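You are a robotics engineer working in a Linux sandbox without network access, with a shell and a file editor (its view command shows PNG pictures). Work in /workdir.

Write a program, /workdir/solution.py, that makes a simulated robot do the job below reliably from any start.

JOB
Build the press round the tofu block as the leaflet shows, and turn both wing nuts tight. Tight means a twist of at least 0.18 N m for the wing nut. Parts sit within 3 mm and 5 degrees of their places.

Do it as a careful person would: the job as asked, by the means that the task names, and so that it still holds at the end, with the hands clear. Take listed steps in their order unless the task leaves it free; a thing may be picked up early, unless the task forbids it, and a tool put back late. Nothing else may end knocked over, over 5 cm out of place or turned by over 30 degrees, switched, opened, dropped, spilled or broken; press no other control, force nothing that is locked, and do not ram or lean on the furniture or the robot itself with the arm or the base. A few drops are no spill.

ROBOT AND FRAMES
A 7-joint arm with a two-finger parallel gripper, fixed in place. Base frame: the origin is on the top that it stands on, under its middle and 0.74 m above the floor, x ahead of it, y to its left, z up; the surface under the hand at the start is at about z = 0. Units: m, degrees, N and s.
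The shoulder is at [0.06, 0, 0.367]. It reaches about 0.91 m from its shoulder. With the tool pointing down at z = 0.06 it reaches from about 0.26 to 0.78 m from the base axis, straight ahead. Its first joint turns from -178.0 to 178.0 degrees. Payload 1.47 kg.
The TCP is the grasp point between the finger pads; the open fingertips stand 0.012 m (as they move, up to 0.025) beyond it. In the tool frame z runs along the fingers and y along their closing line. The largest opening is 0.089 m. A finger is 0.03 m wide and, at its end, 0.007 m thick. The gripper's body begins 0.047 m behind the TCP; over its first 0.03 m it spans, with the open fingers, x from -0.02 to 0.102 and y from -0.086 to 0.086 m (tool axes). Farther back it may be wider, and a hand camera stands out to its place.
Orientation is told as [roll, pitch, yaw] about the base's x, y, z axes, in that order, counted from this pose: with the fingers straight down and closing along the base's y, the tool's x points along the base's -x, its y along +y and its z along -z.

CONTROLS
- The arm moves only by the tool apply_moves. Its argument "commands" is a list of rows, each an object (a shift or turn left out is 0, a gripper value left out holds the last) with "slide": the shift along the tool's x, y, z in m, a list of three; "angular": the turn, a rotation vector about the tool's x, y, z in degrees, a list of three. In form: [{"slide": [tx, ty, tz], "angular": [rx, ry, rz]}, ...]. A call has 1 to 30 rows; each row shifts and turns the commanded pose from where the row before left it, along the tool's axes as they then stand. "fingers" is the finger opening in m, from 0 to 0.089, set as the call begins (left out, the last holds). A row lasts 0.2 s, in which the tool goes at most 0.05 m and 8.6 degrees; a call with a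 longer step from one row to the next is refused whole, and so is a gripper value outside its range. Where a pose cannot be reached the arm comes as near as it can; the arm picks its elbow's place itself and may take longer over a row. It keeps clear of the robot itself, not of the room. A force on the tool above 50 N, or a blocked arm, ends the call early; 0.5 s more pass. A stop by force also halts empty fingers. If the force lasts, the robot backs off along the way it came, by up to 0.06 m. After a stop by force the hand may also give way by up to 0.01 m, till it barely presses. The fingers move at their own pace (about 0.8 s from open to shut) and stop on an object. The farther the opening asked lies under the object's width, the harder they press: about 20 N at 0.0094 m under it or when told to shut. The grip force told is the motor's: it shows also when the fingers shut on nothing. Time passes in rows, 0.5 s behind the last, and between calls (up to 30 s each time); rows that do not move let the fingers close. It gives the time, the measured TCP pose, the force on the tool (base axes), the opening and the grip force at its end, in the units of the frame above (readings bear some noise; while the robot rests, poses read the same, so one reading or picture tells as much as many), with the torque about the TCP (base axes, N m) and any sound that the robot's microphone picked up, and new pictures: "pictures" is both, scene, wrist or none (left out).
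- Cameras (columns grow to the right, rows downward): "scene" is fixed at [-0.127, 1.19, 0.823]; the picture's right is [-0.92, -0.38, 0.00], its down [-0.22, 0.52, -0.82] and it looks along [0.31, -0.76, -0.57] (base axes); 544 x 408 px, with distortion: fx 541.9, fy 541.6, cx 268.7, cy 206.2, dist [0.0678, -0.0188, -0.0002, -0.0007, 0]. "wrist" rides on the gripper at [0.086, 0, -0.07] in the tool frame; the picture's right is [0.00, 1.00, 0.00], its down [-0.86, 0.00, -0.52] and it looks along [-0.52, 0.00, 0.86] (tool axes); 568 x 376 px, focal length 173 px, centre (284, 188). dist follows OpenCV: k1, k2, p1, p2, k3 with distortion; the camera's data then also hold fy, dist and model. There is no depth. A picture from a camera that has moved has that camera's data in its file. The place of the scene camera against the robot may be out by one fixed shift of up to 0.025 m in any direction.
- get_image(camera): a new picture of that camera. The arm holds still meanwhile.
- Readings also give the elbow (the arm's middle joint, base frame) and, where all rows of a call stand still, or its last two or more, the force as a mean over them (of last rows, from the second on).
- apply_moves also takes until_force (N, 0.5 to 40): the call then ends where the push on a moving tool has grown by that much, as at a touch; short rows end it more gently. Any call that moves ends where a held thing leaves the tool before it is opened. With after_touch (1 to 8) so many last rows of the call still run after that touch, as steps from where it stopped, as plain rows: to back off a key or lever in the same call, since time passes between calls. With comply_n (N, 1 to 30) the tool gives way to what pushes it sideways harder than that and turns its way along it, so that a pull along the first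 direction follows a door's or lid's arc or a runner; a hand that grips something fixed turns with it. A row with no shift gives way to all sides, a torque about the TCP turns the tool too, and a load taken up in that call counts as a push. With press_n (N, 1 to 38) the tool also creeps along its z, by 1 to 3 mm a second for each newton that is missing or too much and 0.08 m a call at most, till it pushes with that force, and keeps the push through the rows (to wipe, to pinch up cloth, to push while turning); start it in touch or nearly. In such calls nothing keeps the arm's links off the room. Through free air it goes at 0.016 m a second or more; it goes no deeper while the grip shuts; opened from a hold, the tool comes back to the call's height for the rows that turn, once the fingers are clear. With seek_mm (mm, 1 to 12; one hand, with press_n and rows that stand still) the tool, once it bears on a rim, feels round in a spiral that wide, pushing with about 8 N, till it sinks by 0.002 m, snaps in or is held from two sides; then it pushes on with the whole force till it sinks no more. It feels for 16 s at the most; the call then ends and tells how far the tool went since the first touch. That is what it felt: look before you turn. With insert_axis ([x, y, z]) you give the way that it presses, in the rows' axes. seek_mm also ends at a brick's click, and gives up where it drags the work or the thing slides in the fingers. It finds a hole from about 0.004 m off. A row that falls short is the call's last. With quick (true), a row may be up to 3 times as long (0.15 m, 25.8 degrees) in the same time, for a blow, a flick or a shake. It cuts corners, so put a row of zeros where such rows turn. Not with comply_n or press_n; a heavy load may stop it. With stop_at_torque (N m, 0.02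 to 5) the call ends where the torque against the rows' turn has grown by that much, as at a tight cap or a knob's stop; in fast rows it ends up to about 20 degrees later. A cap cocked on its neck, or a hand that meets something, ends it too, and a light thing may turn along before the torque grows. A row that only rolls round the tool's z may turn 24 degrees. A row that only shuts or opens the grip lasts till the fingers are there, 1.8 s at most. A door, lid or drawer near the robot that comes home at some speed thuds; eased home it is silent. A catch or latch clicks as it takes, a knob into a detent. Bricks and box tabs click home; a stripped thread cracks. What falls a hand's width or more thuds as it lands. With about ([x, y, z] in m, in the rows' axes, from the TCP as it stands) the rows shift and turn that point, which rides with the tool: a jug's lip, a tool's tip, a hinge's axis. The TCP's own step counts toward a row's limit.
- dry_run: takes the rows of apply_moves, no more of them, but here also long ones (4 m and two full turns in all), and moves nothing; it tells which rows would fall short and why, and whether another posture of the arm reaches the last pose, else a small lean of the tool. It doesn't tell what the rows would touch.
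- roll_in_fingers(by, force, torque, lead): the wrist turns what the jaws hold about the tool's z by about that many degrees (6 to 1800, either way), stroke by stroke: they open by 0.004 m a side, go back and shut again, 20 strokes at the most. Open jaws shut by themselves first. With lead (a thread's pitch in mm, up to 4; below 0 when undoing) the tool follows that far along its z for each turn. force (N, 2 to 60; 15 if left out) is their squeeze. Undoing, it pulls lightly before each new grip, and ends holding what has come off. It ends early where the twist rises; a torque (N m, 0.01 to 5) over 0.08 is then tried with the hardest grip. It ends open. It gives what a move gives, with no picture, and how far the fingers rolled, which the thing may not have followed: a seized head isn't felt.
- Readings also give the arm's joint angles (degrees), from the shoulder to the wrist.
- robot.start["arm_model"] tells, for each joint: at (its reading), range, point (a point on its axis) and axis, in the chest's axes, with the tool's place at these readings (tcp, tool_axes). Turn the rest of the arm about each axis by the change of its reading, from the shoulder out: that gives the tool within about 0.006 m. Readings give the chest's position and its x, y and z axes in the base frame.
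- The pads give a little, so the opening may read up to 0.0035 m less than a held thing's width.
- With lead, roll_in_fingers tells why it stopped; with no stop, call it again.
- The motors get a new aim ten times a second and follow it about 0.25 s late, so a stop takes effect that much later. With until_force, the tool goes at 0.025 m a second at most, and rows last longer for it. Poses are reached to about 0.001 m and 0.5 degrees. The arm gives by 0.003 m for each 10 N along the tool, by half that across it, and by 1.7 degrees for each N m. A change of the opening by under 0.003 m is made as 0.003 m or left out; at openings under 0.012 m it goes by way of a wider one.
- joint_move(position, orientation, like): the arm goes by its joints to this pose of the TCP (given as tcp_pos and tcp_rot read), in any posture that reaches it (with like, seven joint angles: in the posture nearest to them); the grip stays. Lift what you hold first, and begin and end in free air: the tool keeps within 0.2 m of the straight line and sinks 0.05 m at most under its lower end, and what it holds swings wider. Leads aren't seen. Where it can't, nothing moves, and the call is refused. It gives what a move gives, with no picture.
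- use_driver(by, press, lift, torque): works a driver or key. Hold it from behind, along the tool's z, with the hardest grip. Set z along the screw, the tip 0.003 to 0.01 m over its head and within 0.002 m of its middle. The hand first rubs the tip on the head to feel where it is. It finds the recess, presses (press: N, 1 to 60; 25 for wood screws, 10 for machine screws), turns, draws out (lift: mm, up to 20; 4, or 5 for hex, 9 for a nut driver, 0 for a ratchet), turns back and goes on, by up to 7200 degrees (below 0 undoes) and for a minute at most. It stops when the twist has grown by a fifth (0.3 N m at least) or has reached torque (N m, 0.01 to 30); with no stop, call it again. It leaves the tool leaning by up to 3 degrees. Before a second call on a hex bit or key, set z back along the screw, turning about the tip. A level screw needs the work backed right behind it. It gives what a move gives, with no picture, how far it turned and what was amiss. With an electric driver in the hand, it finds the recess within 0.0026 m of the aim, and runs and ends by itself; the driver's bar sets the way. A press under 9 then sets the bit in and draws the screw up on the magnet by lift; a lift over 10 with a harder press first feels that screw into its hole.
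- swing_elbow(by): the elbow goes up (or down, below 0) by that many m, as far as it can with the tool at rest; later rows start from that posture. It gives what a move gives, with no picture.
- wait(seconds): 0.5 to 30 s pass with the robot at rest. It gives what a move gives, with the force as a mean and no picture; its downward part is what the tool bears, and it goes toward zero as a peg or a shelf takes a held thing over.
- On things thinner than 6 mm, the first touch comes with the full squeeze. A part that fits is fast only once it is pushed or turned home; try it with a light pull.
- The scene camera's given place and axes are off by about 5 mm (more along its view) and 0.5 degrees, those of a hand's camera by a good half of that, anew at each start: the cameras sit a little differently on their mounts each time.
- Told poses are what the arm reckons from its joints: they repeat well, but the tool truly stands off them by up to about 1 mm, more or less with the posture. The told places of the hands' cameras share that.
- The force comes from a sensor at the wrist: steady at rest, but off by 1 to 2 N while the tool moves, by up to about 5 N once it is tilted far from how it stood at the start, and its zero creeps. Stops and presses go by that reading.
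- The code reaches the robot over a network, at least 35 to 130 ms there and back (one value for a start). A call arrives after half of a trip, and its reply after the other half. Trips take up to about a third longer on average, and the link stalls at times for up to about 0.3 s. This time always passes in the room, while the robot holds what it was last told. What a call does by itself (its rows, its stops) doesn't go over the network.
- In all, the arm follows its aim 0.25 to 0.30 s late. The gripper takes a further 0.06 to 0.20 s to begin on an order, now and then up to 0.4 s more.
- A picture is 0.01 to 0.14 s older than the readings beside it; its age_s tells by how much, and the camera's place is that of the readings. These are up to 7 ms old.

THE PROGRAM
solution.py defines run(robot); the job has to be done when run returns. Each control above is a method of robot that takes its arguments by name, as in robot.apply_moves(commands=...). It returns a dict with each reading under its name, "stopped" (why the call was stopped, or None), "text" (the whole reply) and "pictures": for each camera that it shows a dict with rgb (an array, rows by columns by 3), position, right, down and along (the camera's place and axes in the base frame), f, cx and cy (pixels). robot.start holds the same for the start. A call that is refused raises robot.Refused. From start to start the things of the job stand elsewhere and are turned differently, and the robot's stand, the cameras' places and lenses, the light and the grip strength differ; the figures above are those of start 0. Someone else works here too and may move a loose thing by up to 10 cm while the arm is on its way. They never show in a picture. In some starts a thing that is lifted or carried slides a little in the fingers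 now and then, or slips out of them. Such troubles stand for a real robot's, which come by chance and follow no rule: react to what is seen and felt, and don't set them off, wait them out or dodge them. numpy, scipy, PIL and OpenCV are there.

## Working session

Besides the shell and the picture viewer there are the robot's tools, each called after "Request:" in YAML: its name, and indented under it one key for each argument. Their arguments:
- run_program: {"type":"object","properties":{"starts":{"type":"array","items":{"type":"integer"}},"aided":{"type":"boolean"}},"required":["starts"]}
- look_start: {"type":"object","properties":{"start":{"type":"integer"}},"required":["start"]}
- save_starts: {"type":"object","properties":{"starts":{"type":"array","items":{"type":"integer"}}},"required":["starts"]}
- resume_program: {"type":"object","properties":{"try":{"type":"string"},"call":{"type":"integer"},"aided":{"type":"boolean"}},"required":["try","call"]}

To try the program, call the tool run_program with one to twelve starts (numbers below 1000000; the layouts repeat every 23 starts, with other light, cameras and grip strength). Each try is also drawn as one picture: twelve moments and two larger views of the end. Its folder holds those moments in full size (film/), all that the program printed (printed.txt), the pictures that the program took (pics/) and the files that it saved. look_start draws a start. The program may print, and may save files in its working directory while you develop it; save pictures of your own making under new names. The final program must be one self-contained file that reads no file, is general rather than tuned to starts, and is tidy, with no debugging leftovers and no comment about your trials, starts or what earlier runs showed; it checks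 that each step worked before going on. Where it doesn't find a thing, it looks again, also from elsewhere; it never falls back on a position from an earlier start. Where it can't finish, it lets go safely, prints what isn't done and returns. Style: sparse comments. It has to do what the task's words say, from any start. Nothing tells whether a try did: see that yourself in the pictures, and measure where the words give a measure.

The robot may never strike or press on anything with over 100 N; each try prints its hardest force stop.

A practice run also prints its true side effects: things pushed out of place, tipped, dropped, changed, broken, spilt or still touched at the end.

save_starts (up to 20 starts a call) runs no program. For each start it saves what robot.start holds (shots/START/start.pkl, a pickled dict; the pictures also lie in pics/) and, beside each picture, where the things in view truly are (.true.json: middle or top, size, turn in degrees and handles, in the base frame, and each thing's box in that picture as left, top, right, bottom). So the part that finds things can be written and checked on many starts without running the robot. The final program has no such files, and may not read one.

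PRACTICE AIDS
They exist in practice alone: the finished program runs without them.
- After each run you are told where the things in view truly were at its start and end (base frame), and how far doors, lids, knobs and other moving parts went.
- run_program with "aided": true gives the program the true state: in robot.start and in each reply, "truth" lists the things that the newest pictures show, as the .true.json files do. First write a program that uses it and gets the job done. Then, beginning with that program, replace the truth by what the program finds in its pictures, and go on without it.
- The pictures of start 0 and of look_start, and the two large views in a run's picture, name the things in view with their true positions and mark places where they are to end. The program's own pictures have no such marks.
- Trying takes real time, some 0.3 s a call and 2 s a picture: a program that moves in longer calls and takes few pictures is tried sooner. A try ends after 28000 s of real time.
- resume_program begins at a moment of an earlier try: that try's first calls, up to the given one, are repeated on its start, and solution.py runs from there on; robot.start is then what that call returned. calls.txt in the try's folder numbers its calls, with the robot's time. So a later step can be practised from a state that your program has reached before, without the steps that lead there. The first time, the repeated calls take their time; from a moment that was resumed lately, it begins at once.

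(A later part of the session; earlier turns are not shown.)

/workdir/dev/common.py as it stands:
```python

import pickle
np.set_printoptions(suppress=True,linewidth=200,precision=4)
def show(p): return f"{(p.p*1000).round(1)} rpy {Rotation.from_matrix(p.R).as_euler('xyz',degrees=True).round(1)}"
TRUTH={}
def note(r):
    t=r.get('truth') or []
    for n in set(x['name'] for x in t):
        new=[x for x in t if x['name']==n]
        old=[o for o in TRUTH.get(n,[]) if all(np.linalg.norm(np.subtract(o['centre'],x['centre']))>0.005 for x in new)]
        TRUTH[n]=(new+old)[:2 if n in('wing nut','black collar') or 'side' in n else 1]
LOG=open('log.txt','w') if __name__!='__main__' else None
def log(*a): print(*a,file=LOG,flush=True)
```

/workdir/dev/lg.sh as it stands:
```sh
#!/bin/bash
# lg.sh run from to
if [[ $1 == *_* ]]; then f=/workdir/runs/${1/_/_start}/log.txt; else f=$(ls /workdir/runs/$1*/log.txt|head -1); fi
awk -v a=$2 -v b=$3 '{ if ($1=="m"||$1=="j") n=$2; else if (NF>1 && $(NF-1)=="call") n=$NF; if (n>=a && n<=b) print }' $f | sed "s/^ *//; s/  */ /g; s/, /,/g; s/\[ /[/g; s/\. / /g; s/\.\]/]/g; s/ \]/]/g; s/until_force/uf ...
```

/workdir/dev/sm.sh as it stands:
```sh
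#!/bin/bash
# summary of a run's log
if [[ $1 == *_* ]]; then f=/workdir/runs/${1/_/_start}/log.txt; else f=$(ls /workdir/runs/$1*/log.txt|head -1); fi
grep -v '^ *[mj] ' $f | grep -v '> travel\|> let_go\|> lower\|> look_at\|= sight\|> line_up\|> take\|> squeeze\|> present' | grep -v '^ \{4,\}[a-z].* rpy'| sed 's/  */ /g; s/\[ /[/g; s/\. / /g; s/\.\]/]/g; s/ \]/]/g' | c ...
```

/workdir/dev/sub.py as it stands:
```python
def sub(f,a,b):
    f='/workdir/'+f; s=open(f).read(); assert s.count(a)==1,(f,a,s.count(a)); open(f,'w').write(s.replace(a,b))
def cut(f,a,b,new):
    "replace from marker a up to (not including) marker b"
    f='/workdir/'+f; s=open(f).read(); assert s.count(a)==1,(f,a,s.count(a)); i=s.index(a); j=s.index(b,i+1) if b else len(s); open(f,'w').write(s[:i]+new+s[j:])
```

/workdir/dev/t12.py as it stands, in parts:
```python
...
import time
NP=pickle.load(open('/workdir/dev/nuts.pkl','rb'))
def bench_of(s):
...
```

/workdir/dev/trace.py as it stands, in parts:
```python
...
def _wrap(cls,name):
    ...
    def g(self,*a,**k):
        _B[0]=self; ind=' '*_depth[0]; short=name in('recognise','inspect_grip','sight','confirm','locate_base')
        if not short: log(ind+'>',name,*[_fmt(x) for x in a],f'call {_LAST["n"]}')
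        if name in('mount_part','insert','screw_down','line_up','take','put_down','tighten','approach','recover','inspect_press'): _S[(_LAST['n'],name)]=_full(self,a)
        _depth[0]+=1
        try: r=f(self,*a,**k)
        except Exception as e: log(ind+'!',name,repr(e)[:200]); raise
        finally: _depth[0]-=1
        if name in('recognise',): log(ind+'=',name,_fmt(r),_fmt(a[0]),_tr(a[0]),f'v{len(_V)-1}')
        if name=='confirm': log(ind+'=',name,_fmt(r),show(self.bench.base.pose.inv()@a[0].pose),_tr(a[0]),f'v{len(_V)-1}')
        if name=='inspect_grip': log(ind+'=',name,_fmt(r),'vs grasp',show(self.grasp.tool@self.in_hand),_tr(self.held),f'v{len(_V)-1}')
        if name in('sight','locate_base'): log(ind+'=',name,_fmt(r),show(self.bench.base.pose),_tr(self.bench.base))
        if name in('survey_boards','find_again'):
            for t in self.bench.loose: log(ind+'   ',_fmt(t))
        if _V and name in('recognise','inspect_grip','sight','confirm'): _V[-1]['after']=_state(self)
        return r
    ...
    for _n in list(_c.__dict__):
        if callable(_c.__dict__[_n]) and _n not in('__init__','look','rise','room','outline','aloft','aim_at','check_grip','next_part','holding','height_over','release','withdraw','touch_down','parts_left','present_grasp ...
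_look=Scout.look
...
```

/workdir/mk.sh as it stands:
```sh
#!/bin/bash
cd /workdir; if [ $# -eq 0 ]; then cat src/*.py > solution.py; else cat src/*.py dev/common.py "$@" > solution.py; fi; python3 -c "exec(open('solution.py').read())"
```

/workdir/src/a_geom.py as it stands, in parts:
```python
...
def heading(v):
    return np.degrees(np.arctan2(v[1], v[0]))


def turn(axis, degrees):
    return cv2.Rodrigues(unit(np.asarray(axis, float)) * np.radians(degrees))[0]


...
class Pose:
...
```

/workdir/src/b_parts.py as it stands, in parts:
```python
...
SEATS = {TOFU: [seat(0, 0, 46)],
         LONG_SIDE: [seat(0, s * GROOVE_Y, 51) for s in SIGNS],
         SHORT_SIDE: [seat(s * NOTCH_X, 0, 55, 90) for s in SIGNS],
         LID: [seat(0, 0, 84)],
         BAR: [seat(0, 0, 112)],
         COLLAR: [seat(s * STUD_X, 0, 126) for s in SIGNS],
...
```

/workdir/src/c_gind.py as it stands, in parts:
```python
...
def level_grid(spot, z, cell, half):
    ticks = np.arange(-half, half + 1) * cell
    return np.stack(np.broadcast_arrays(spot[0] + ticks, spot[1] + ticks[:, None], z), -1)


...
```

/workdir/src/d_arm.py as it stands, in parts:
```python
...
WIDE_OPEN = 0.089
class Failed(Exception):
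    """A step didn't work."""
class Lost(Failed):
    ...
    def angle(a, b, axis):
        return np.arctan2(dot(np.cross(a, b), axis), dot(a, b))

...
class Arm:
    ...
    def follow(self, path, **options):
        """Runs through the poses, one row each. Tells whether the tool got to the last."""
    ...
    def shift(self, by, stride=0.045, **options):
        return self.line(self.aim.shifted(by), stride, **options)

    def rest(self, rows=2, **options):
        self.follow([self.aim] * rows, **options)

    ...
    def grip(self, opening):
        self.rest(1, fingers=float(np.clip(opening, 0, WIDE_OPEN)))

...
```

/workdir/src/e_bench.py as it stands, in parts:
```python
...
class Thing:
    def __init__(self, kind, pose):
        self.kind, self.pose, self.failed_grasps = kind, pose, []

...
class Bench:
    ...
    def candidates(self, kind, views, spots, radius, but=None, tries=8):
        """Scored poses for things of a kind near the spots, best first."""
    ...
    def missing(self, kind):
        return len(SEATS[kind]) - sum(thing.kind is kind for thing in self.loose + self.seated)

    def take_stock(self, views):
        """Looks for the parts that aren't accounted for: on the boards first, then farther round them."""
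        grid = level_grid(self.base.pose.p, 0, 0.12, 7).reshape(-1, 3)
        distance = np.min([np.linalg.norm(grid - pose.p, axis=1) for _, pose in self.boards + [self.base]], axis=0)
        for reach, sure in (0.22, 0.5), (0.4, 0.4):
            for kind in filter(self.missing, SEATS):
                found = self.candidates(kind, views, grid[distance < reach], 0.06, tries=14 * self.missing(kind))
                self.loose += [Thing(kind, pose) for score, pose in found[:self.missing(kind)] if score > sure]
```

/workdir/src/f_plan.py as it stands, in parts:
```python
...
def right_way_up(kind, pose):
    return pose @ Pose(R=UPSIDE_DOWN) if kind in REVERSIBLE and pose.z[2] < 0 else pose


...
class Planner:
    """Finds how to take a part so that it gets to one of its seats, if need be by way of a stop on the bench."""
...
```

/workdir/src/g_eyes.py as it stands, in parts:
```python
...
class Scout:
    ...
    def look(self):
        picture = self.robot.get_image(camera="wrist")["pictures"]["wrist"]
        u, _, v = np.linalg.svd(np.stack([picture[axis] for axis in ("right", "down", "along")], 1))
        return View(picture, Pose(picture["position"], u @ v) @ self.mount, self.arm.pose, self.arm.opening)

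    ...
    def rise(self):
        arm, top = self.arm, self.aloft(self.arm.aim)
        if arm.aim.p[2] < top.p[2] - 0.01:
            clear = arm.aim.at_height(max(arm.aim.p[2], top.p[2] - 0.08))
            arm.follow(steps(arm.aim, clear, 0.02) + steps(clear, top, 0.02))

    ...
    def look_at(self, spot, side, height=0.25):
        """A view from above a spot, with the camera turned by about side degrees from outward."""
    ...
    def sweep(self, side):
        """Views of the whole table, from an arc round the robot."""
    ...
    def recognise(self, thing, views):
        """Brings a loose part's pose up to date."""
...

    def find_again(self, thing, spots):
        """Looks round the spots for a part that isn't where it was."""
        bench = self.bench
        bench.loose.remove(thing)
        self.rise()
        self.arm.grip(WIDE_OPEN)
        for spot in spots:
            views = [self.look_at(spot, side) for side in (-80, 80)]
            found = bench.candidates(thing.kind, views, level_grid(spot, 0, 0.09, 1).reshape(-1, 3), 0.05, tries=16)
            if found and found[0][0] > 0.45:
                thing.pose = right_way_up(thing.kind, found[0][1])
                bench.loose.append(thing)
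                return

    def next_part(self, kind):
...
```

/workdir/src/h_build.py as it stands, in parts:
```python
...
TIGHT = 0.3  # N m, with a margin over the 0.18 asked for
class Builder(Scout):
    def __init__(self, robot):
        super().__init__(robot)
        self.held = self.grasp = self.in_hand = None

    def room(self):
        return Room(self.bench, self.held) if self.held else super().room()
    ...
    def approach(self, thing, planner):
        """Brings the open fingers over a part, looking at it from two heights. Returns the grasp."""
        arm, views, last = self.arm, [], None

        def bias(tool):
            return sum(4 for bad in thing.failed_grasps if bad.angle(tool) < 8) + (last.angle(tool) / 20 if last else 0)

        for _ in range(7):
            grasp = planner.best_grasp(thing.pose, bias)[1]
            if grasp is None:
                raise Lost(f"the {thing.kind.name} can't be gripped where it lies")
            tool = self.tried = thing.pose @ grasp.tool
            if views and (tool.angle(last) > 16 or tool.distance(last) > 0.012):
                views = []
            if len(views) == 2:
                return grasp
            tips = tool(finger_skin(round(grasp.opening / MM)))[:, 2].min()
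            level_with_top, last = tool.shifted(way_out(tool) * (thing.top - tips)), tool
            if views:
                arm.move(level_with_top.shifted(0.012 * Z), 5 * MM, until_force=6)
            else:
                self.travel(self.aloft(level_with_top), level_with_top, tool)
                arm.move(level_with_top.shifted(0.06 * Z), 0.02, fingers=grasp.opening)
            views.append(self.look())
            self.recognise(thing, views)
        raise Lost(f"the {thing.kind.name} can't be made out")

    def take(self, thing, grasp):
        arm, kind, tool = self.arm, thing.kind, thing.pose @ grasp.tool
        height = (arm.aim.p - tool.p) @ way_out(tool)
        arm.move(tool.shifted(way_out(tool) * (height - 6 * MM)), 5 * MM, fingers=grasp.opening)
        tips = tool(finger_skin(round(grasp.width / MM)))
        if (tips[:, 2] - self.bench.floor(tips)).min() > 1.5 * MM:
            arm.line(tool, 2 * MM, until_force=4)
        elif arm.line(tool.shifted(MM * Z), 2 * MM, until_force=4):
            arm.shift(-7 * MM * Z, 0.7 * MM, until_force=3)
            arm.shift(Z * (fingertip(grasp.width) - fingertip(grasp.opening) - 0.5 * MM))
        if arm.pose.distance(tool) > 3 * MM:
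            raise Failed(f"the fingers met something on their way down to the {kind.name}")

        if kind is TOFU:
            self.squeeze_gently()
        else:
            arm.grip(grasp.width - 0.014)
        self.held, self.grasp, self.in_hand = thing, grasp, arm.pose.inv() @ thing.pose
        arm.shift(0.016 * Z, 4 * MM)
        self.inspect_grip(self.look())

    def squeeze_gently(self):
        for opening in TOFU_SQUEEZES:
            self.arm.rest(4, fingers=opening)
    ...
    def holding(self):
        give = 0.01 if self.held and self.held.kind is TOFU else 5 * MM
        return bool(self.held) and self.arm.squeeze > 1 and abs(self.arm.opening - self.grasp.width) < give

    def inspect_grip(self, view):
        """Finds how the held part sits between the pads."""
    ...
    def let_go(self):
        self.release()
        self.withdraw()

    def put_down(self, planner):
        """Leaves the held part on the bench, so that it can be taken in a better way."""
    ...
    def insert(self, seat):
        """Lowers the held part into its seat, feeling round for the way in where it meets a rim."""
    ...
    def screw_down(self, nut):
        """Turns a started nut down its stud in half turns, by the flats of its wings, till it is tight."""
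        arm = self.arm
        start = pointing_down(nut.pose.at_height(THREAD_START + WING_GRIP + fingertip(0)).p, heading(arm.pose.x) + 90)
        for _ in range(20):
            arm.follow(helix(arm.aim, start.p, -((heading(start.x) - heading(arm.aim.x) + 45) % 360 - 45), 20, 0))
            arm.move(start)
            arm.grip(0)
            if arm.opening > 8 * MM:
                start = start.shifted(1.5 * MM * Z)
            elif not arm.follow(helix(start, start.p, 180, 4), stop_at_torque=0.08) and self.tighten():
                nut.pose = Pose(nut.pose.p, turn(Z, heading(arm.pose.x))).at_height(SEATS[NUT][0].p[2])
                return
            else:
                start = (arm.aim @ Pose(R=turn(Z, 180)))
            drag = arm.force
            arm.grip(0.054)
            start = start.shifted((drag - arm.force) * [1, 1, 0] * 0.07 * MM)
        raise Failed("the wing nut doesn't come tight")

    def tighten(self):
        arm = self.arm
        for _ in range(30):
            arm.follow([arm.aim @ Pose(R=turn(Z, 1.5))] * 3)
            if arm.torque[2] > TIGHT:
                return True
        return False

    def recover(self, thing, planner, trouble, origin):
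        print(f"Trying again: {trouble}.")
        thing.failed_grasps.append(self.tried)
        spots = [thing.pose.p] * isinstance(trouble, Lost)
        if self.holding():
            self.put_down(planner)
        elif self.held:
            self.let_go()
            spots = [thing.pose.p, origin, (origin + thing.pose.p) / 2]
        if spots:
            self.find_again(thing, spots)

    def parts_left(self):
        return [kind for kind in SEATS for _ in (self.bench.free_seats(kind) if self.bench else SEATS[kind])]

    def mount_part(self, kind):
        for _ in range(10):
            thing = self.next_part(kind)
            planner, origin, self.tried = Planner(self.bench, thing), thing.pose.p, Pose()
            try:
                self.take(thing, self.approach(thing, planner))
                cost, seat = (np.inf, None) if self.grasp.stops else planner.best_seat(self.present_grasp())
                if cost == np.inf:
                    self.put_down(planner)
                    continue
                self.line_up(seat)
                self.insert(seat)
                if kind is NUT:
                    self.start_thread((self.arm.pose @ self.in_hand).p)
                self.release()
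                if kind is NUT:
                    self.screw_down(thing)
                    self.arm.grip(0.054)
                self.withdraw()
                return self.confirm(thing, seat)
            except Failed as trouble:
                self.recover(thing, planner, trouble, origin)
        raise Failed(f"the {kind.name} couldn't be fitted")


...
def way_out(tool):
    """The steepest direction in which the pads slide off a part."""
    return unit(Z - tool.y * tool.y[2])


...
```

```bash
cd /workdir; dev/sm.sh 023 | grep -v "locate\|refused"; dev/lg.sh 023 343 420 170 | grep -v "^[=>j]" | sed 's/\[0 0 0\]//; s/stop_at_torque/sat/' | awk 'NR<22 || NR>55' | head -48
```

```text
> mount_part wing nut call 321
 > approach wing nut [-87.3 -488.6 11] rpy [-0 0 -0.5]  call 321
 = recognise 0.6206 wing nut [-88.4 -488.7 11] rpy [0 0 -0.6] TRUE d [-0.4 0.3 0] yaw 179.0 tilt 0 v0
 = recognise 0.531 wing nut [-88.4 -489.2 11] rpy [0 0 -0.9] TRUE d [-0.4 -0.2 -0] yaw 179.0 tilt 0 v1
 = inspect_grip 0.7132 vs grasp [-0.2 0.1 -0.7] rpy [0.7 0 0.1] TRUE d [0.6 -0.1 -0.5] yaw 179.0 tilt 0 v2
 = inspect_grip 0.729 vs grasp [0.2 0.1 -0.3] rpy [0.5 0.2 0.1] TRUE d [0.1 0.8 -0.3] yaw -47.0 tilt 1 v3
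 = inspect_grip 0.7197 vs grasp [0.1 0.3 -0.2] rpy [0.3 0.3 0] TRUE d [0.1 0 -0.2] yaw -47.0 tilt 1 v4
 > insert [-98 0 143] rpy [0 0 -45] call 338
 > start_thread [0.3844 -0.3235 0.1497] call 340
 > screw_down wing nut [384.5 -323.5 149.3] rpy [-0.3 -0 43] call 343
 > tighten call 407
 = confirm 0.7616 [-99.4 -1.5 142.3] rpy [0.1 0.3 173.7] TRUE d [-0.1 0 -0.7] yaw 173.0 tilt 0 v6
> mount_part wing nut call 422
 > approach wing nut [-198.7 -351.5 9.3] rpy [85.8 -20.1 2.9]  call 422
 = recognise 0.7251 wing nut [-198.4 -349.7 9] rpy [92.1 -18.5 2] TRUE d [0.6 1.3 -0] yaw 3.0 tilt 89 v7
 = recognise 0.6957 wing nut [-198.8 -349.8 9.1] rpy [90.6 -18.8 2.9] TRUE d [0.2 1.2 0.1] yaw 3.0 tilt 89 v8
 = inspect_grip 0.2411 vs grasp [0.2 -1.3 -0.7] rpy [0.1 -0.1 0.3] TRUE d [5.8 0.5 -0.7] yaw -11.0 tilt 91 v9
 > put_down  call 434
 = inspect_grip 0.2768 vs grasp [-0.1 -1.9 -1] rpy [1.5 -0.6 0.3] TRUE d [2 -5.1 -1.1] yaw -44.0 tilt 31 v10
 > approach wing nut [-14.6 -320.5 21] rpy [0 0 -38]  call 446
 = recognise 0.7688 wing nut [-9.5 -310.6 21] rpy [0 -0 -11.1] TRUE d [0.5 0.4 0] yaw -12.0 tilt 0 v11
 = recognise 0.7851 wing nut [-9.5 -310.9 21] rpy [0 -0 -10.9] TRUE d [0.5 0.1 -0] yaw -12.0 tilt 0 v12
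 = recognise 0.6922 wing nut [-9.3 -311.2 21] rpy [0 -0 -10.7] TRUE d [0.7 -0.2 -0] yaw -12.0 tilt 0 v13
 = inspect_grip 0.7386 vs grasp [0.1 0.4 -0.5] rpy [0.5 -0.2 0] TRUE d [0.3 -0.6 -1.1] yaw -12.0 tilt 1 v14
 = inspect_grip 0.7215 vs grasp [0.4 1.3 -1.4] rpy [2.3 -0.1 -0.1] TRUE d [-1.1 -0.3 -1.7] yaw 102.0 tilt 1 v15
 = inspect_grip 0.7412 vs grasp [-0.1 1.5 -1.2] rpy [2.3 -0.2 -0] TRUE d [-0.7 -0.3 -1.9] yaw 102.0 tilt 2 v16
 > insert [98 0 143] rpy [0 0 -75] call 469
 > start_thread [0.1888 -0.3155 0.1487] call 471
 > screw_down wing nut [188.8 -315.3 148.4] rpy [0.1 -0.1 13.7] call 474
 > tighten call 538
 = confirm 0.8405 [98.4 0.2 143.2] rpy [0.2 -0 142.3] TRUE d [0.9 -0.7 0.2] yaw -38.0 tilt 0 v17
m 343 1  {fingers: 0.054} [384.6 -322 165.9] [-0.3,0.3,133.2] w 54.0 g 0.1 F [-0.1,-0.1,0.0] T [0.02,-0.02,0.01] 
m 344 5 [0.2 -0.3 0] {} [385.1 -322.8 166.6] [-0.5,0.4,-136.5] w 54.0 g 0.0 F [-0.2,0.0,0.0] T [0.0,-0.03,0.02] 
m 345 1 [-0.1 -0.2 -11.8] {} [384.8 -322.2 177.9] [-0.5,-0.1,-136.7] w 54.0 g 0.0 F [-0.1,-0.3,0.0] T [0.06,-0.01,0.01] 
m 346 1  {fingers: 0.0} [385.2 -322.6 177.9] [-0.4,-0.1,-136.7] w 4.0 g 23.9 F [1.1,-1.0,0.0] T [-0.02,-0.03,0.03] 
m 347 30 [0 0 0.4] {sat: 0.08} [384.9 -323.6 177.4] [0.1,-0.1,106.0] w 4.0 g 24.3 F [0.9,-3.6,0.2] T [0.01,-0.01,0.04] 
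m 348 16 [0 0 0.2] {sat: 0.08} [383.6 -323.4 177.3] [0.1,-0.1,43.3] w 4.0 g 24.2 F [-1.4,-2.1,0.4] T [0.01,-0.04,0.04] 
m 349 1  {fingers: 0.054} [384.8 -321.8 177.8] [0.2,-0.1,43.2] w 54.0 g 0.1 F [-0.2,-0.3,0.0] T [0.05,-0.03,0.01] 
m 350 10 [0.2 0.5 0] {} [384.8 -322.7 177.6] [-0.4,-0.1,-136.4] w 54.0 g 0.0 F [-0.2,-0.1,0.0] T [0.02,-0.02,0.01] 
m 351 1 [0.1 -0.1 0] {} [384.7 -322.7 177.4] [-0.4,-0.1,-136.7] w 54.0 g 0.0 F [0.1,-0.1,0.1] T [0.02,0.01,0.01] 
m 352 1  {fingers: 0.0} [384.7 -322.7 177.3] [-0.4,-0.1,-136.7] w 4.0 g 23.7 F [0.0,-0.2,0.1] T [0.03,0.0,0.02] 
m 353 30 [0 0 0.4] {sat: 0.08} [384.5 -322.5 177] [-0.1,-0.2,106.0] w 4.0 g 23.8 F [0.1,0.3,0.3] T [0.04,-0.02,0.02] 
m 354 16 [0 0 0.2] {sat: 0.08} [384.7 -322.6 176.8] [0.3,-0.1,43.4] w 4.0 g 24.1 F [-0.5,-0.5,0.1] T [0.04,-0.06,0.04] 
m 355 1  {fingers: 0.054} [384.7 -322.5 176.6] [0.3,-0.1,43.4] w 54.0 g 0.1 F [0.1,-0.1,0.1] T [0.02,0.01,0.01] 
m 356 10 [0 0.1 0] {} [384.5 -322.8 176.7] [-0.6,-0.1,-136.4] w 54.0 g 0.0 F [-0.2,0.5,-0.3] T [-0.05,-0.03,0.01] 
m 357 1 [0 0.1 0] {} [384.7 -322.6 176.6] [-0.6,-0.1,-136.6] w 54.0 g 0.0 F [0.0,-0.1,-0.1] T [0.02,0.0,0.0] 
m 358 1  {fingers: 0.0} [384.7 -322.6 176.6] [-0.6,-0.1,-136.6] w 4.0 g 23.9 F [0.2,-0.2,-0.2] T [0.03,-0.01,-0.01] 
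m 359 30 [0.1 0 0.4] {sat: 0.08} [384.6 -322.7 176] [0.1,-0.2,106.0] w 4.0 g 23.7 F [0.2,-0.5,0.0] T [0.03,-0.04,0.02] 
m 360 16 [-0.1 0 0.2] {sat: 0.08} [384.6 -322.7 175.8] [0.4,-0.1,43.3] w 4.0 g 24.0 F [0.2,-1.1,0.4] T [0.04,-0.03,0.03] 
m 361 1  {fingers: 0.054} [384.3 -322.2 176] [0.3,-0.1,43.2] w 53.6 g 0.1 F [-0.3,0.0,0.2] T [0.01,-0.04,0.0] 
m 362 10 [0.2 0.1 0] {} [384.4 -322.9 176.3] [-0.2,-0.1,-136.6] w 53.6 g 0.1 F [-0.1,0.1,0.0] T [0.0,-0.02,0.01] 
m 363 1 [0.1 -0.1 0] {} [384.9 -322.9 176.3] [-0.2,-0.1,-136.7] w 53.6 g 0.0 F [-0.1,0.0,-0.1] T [0.01,-0.01,0.01] 
m 398 10 [0 -0.6 0] {} [384.9 -322.6 173.1] [-0.2,-0.2,-136.7] w 53.6 g 0.2 F [-0.1,0.1,-0.1] T [0.0,-0.02,0.01] 
m 399 1 [-0.2 0 0] {} [384.9 -322.4 173.1] [-0.3,-0.2,-136.7] w 53.6 g 0.1 F [-0.1,0.0,-0.2] T [0.02,-0.01,0.01] 
m 400 1  {fingers: 0.0} [384.8 -322.3 173.1] [-0.3,-0.2,-136.7] w 4.0 g 24.2 F [-0.3,0.4,-0.1] T [0.01,0.02,0.01] 
m 401 30 [0 0 0.4] {sat: 0.08} [384.7 -322 172.4] [0.0,-0.3,105.8] w 4.0 g 23.6 F [-2.1,2.7,1.5] T [-0.01,-0.04,0.04] 
m 402 16 [0 0 0.2] {sat: 0.08} [385 -322.1 172.2] [0.3,-0.2,43.3] w 4.0 g 23.8 F [-0.1,-0.2,0.0] T [0.01,0.01,0.02] 
m 403 1  {fingers: 0.054} [385 -322 172.2] [0.3,-0.2,43.3] w 53.6 g 0.0 F [0.1,0.0,-0.3] T [0.02,0.01,0.01] 
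m 404 10  {} [384.8 -322.1 171.7] [-0.2,-0.2,-136.6] w 53.6 g 0.1 F [0.1,0.0,-0.3] T [0.02,0.01,0.0] 
m 405 1  {} [385.1 -322.5 172.2] [-0.2,-0.2,-137.0] w 53.6 g 0.0 F [-0.2,0.1,0.0] T [0.0,-0.03,0.01] 
m 406 1  {fingers: 0.0} [384.9 -322.4 172.1] [-0.2,-0.2,-136.8] w 4.0 g 23.7 F [-0.2,0.5,0.1] T [0.02,0.04,0.02] 
m 407 30 [0 0 0.4] {sat: 0.08} [384.8 -322.3 172] [-0.2,-0.2,-172.9] w 4.0 g 24.2 F [-0.5,0.0,0.0] T [0.0,-0.04,-0.04] stopped in row 10: the torque grew by th
m 408 3  {} [384.8 -322.3 172] [-0.2,-0.2,-174.3] w 4.0 g 23.6 F [-0.6,-0.3,-0.1] T [0.01,-0.13,0.02] 
m 409 3  {} [384.8 -322.3 171.9] [-0.2,-0.2,-175.7] w 4.0 g 24.0 F [0.3,-0.2,-0.1] T [-0.03,-0.17,0.1] 
m 410 3  {} [384.8 -322.3 171.9] [-0.2,-0.2,-177.1] w 4.0 g 23.7 F [-0.8,0.0,0.1] T [-0.01,-0.09,0.02] 
m 411 3  {} [384.8 -322.3 171.9] [-0.2,-0.2,-178.5] w 4.0 g 23.8 F [0.8,0.0,0.1] T [0.0,0.05,0.18] 
m 412 3  {} [384.8 -322.3 171.9] [-0.2,-0.2,179.9] w 4.0 g 24.4 F [-0.2,0.6,1.0] T [0.0,0.22,0.15] 
m 413 3  {} [384.8 -322.3 171.9] [-0.1,-0.2,178.5] w 4.0 g 24.3 F [-0.7,0.6,1.0] T [0.01,0.2,0.16] 
m 414 3  {} [384.8 -322.3 171.9] [-0.1,-0.2,177.1] w 4.0 g 23.9 F [-0.1,0.5,0.8] T [0.0,0.26,0.18] 
m 415 3  {} [384.8 -322.3 171.9] [-0.1,-0.2,175.7] w 4.0 g 24.5 F [0.6,-0.3,-0.2] T [-0.01,0.0,0.29] 
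m 416 3  {} [384.8 -322.3 171.9] [-0.1,-0.2,174.0] w 4.0 g 23.6 F [-1.0,-0.2,1.0] T [0.06,0.14,0.2] 
m 417 3  {} [384.8 -322.3 171.9] [-0.1,-0.2,172.8] w 4.0 g 23.7 F [0.0,-0.2,0.6] T [0.02,0.16,0.32] 
m 418 1  {fingers: 0.054} [384.8 -322.2 171.8] [-0.1,-0.3,172.2] w 54.3 g 0.1 F [0.1,0.0,-0.1] T [0.0,0.01,0.01] 
m 419 4 [-0.1 0 -35] {} [384.4 -322.3 207.3] [-0.1,-0.3,172.1] w 54.3 g 0.0 F [-0.2,0.1,-0.1] T [0.0,-0.02,0.01] 
```

```bash
cd /workdir; cat > dev/k4.py <<'E'
def _run(robot):
    b=Builder(robot); _B[0]=b; a=b.arm; out=[]
    for k in range(22):
        a.follow([a.aim@Pose(R=turn(Z,2))]); t=[a.torque[2]]
        for j in range(3): a.rest(1); t.append(a.torque[2])
        log('T',round(heading(a.pose.x),1),np.array(t),a.opening,a.stopped,[l for l in a.reply['text'].split('\n') if 'hear' in l or 'sound' in l])
    a.grip(0.054); a.shift(0.03*Z)
E
./mk.sh dev/trace.py dev/k4.py
```

```text
(no output)
```

Request:
resume_program:
  try: "023_start5"
  call: 410

```text
start 5: the program ran to its end; ended at 786 s after 90 calls; force stops 0; side effects: none; picture: runs/024_start5/film.png
truly, at the start (base frame, m): tofu press base middle [0.286, -0.319, 0.07], turned 178.0 degrees; tofu block middle [-0.014, -0.252, 0.028], turned -8.0 degrees; long mould side middle [0.57, -0.198, 0.041], turned -180.0 degrees; short mould side middle [0.57, -0.348, 0.037], turned -180.0 degrees; black collar middle [0.066, -0.277, 0.016], turned -152.0 degrees; long mould side middle [0.57, -0.273, 0.041], turned -180.0 degrees; short mould side middle [0.57, -0.423, 0.037], turned -180.0 degrees; black collar middle [-0.156, -0.313, 0.016], turned -9.0 degrees; press lid middle [-0.18, -0.239, 0.03], turned 26.0 degrees; press bar middle [0.019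, -0.391, 0.018], turned 166.0 degrees; wing nut middle [-0.088, -0.489, 0.011], turned 179.0 degrees; wing nut middle [-0.199, -0.351, 0.009], turned 3.0 degrees; tofu press leaflet middle [0.288, -0.586, 0.133], turned -180.0 degrees; green board middle [0.59, -0.313, 0.011], turned -180.0 degrees
truly, at the end (base frame, m): tofu press base middle [0.287, -0.319, 0.07], turned 178.0 degrees; long mould side middle [0.288, -0.283, 0.051], turned 178.0 degrees; short mould side middle [0.235, -0.317, 0.055], turned 88.0 degrees; black collar middle [0.385, -0.323, 0.126], turned 99.0 degrees; long mould side middle [0.285, -0.355, 0.051], turned 178.0 degrees; short mould side middle [0.339, -0.321, 0.055], turned 88.0 degrees; black collar middle [0.189, -0.315, 0.126], turned -55.0 degrees; press lid middle [0.287, -0.319, 0.084], turned 178.0 degrees; press bar middle [0.286, -0.319, 0.112], turned -3.0 degrees; wing nut middle [0.385, -0.322, 0.143], turned 148.0 degrees; wing nut middle [-0.199, -0.351, 0.009], turned 3.0 degrees; green board middle [0.59, -0.313, 0.011], turned -180.0 degrees; tofu press leaflet middle [0.288, -0.586, 0.133], turned -180.0 degrees
cpu 0 pics 0 clock 786.3
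```

```bash
cd /workdir; grep "^T" runs/024*/log.txt
```

```text
T 0.9 [0.08 0.14 0.13 0.03] 0.004 None []
T -1.1 [0.17 0.16 0.2  0.13] 0.004 None []
T -3.0 [0.24 0.25 0.2  0.08] 0.004 None []
T -5.1 [0.32 0.28 0.27 0.25] 0.004 None []
T -7.0 [0.29 0.21 0.22 0.24] 0.004 None []
T -8.8 [0.33 0.29 0.24 0.25] 0.004 None []
T -10.8 [0.35 0.34 0.33 0.32] 0.004 None []
T -13.0 [0.47 0.42 0.37 0.36] 0.0044 None []
T -14.8 [0.53 0.42 0.38 0.39] 0.0044 None []
T -16.7 [0.5  0.42 0.36 0.34] 0.0044 None []
T -18.7 [0.54 0.49 0.43 0.38] 0.0044 None []
T -20.5 [0.64 0.51 0.52 0.46] 0.0044 None []
T -22.2 [0.7  0.64 0.66 0.67] 0.0044 None []
T -24.3 [0.67 0.7  0.69 0.67] 0.0051 None []
T -26.1 [0.72 0.7  0.69 0.68] 0.0051 None []
T -27.9 [0.74 0.71 0.69 0.69] 0.0055 None []
T -30.1 [0.75 0.73 0.72 0.71] 0.0065 None []
T -32.0 [0.78 0.77 0.77 0.75] 0.0065 None []
T -33.9 [0.77 0.79 0.76 0.77] 0.0068 None []
T -35.9 [0.79 0.77 0.79 0.77] 0.0072 None []
T -38.0 [0.84 0.8  0.77 0.79] 0.0076 None []
T -39.9 [0.79 0.79 0.78 0.78] 0.008 None []
```

```bash
cd /workdir; python3 - <<'E'
import sys; sys.path.insert(0,'/workdir/dev')
from sub import *
f='src/h_build.py'
cut(f,"    def tighten(self):","    def parts_left(",'''    def tighten(self):
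        arm = self.arm
        for _ in range(22):
            arm.follow([arm.aim @ Pose(R=turn(Z, 2))])
            twist = arm.torque[2]
            arm.rest(1)
            if min(twist, arm.torque[2]) > TIGHT:
                return True
        return False

    def recover(self, thing, planner, origin):
        spots = [thing.pose.p]
        if self.holding():
            return self.put_down(planner)
        if self.held:
            self.let_go()
            spots = [origin, thing.pose.p, (origin + thing.pose.p) / 2]
        self.rise()
        self.arm.grip(WIDE_OPEN)
        self.bench.loose.remove(thing)
        for spot in spots:
            if self.bench.missing(thing.kind):
                self.look_round(spot)

''')
sub(f,"            planner, origin, self.tried = Planner(self.bench, thing), thing.pose.p, Pose()\n","            planner, origin = Planner(self.bench, thing), thing.pose.p\n")
sub(f,"                self.recover(thing, planner, trouble, origin)","                print(f\"Trying again: {trouble}.\")\n                self.recover(thing, planner, origin)")
sub(f,"tool = self.tried = thing.pose","tool = thing.pose")
sub(f,"            return sum(4 for bad in thing.failed_grasps if bad.angle(tool) < 8) + (last.angle(tool) / 20 if last else 0)",
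"""            failures = sum(bad.angle(tool) < 8 and bad.distance(tool) < 0.01 for bad in self.bad_grasps)
            return 4 * failures + (last.angle(tool) / 20 if last else 0)""")
sub(f,"        height = (arm.aim.p - tool.p) @ way_out(tool)\n","        self.bad_grasps.append(tool)\n        height = (arm.aim.p - tool.p) @ way_out(tool)\n")
sub(f,"        self.inspect_grip(self.look())\n\n    def squeeze","        self.inspect_grip(self.look())\n        self.bad_grasps.pop()\n\n    def squeeze")
sub(f,"        self.held = self.grasp = self.in_hand = None\n","        self.held = self.grasp = self.in_hand = None\n        self.bad_grasps = []\n")
sub(f,"            thing = self.next_part(kind)\n","            thing = min(self.find(kind), key=self.awkwardness)\n")
sub(f,"    def mount_part(self, kind):","""    def awkwardness(self, thing):
        return sum(bad.distance(thing.pose) < 0.06 for bad in self.bad_grasps), thing.pose.distance(self.bench.base.pose)

    def mount_part(self, kind):""")
f='src/g_eyes.py'
cut(f,"    def find_again(",None,'''    def look_round(self, spot):
        """Checks the loose parts near a spot, and looks there for those that are missing."""
        bench, views = self.bench, [self.look_at(spot, side) for side in (-80, 80)]
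        for thing in [thing for thing in bench.loose if np.linalg.norm((thing.pose.p - spot)[:2]) < 0.15]:
            try:
                self.recognise(thing, views)
            except Lost:
                bench.loose.remove(thing)
        bench.search(views, level_grid(spot, 0, 0.1, 1).reshape(-1, 3), 0.45)

    def find(self, kind):
        bench = self.bench
        for side in -70, 70, 0, None:
            parts = [thing for thing in bench.loose if thing.kind is kind]
            if parts:
                return parts
            if side is not None:
                bench.take_stock(self.sweep(side) + [self.look_at(pose.p, side) for _, pose in bench.boards])
        raise Failed(f"the {kind.name} wasn't found")
''')
f='src/e_bench.py'
sub(f,"self.kind, self.pose, self.failed_grasps = kind, pose, []","self.kind, self.pose = kind, pose")
cut(f,"    def take_stock(",None,'''    def search(self, views, spots, sure):
        for kind in filter(self.missing, SEATS):
            found = self.candidates(kind, views, spots, 0.06, tries=14 * self.missing(kind))[:self.missing(kind)]
            self.loose += [Thing(kind, right_way_up(kind, pose)) for score, pose in found if score > sure]

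    def take_stock(self, views):
        """Looks for the parts that aren't accounted for: on the boards first, then farther round them."""
        grid = level_grid(self.base.pose.p, 0, 0.12, 7).reshape(-1, 3)
        distance = np.min([np.linalg.norm(grid - pose.p, axis=1) for _, pose in self.boards + [self.base]], axis=0)
        self.search(views, grid[distance < 0.22], 0.5)
        self.search(views, grid[distance < 0.4], 0.4)
''')
sub('dev/trace.py',"'next_part',","'awkwardness',")
sub('dev/trace.py',"'find_again'","'look_round'")
E
cat > dev/rep.py <<'E'
"compact report on runs"
import sys,glob,re
for f in sorted(sum([glob.glob(f'/workdir/runs/{r}_*/log.txt') for r in sys.argv[1:]],[]),key=lambda f:(f[14:17],int(re.search(r'start(\d+)',f)[1]))):
    L=open(f).read().split('\n'); out=[]; n=0; last=''
    for l in L:
        w=l.split()
        if not w: continue
        if w[0] in 'mj' and len(w)>2: n=w[1]
        if l.startswith('> mount_part'): out.append('|'+l[13:15]+n)
        if 'seek_mm' in l: out.append('s' if 'sank' in l else 'S')
        if '> put_down' in l: out.append('p')
        if 'heard' in l or 'thud' in l: out.append(f'(snd {n})')
        if 'left the tool' in l: out.append(f'(left {n})')
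        if w[0]=='!' and l.split('(',1)[1]+n!=last: last=l.split('(',1)[1]+n; out.append(f' !{w[1]}@{n} ')
    print(f[14:-8].replace('start',''),''.join(out))
E
./mk.sh dev/trace.py
```

```text
(no output)
```

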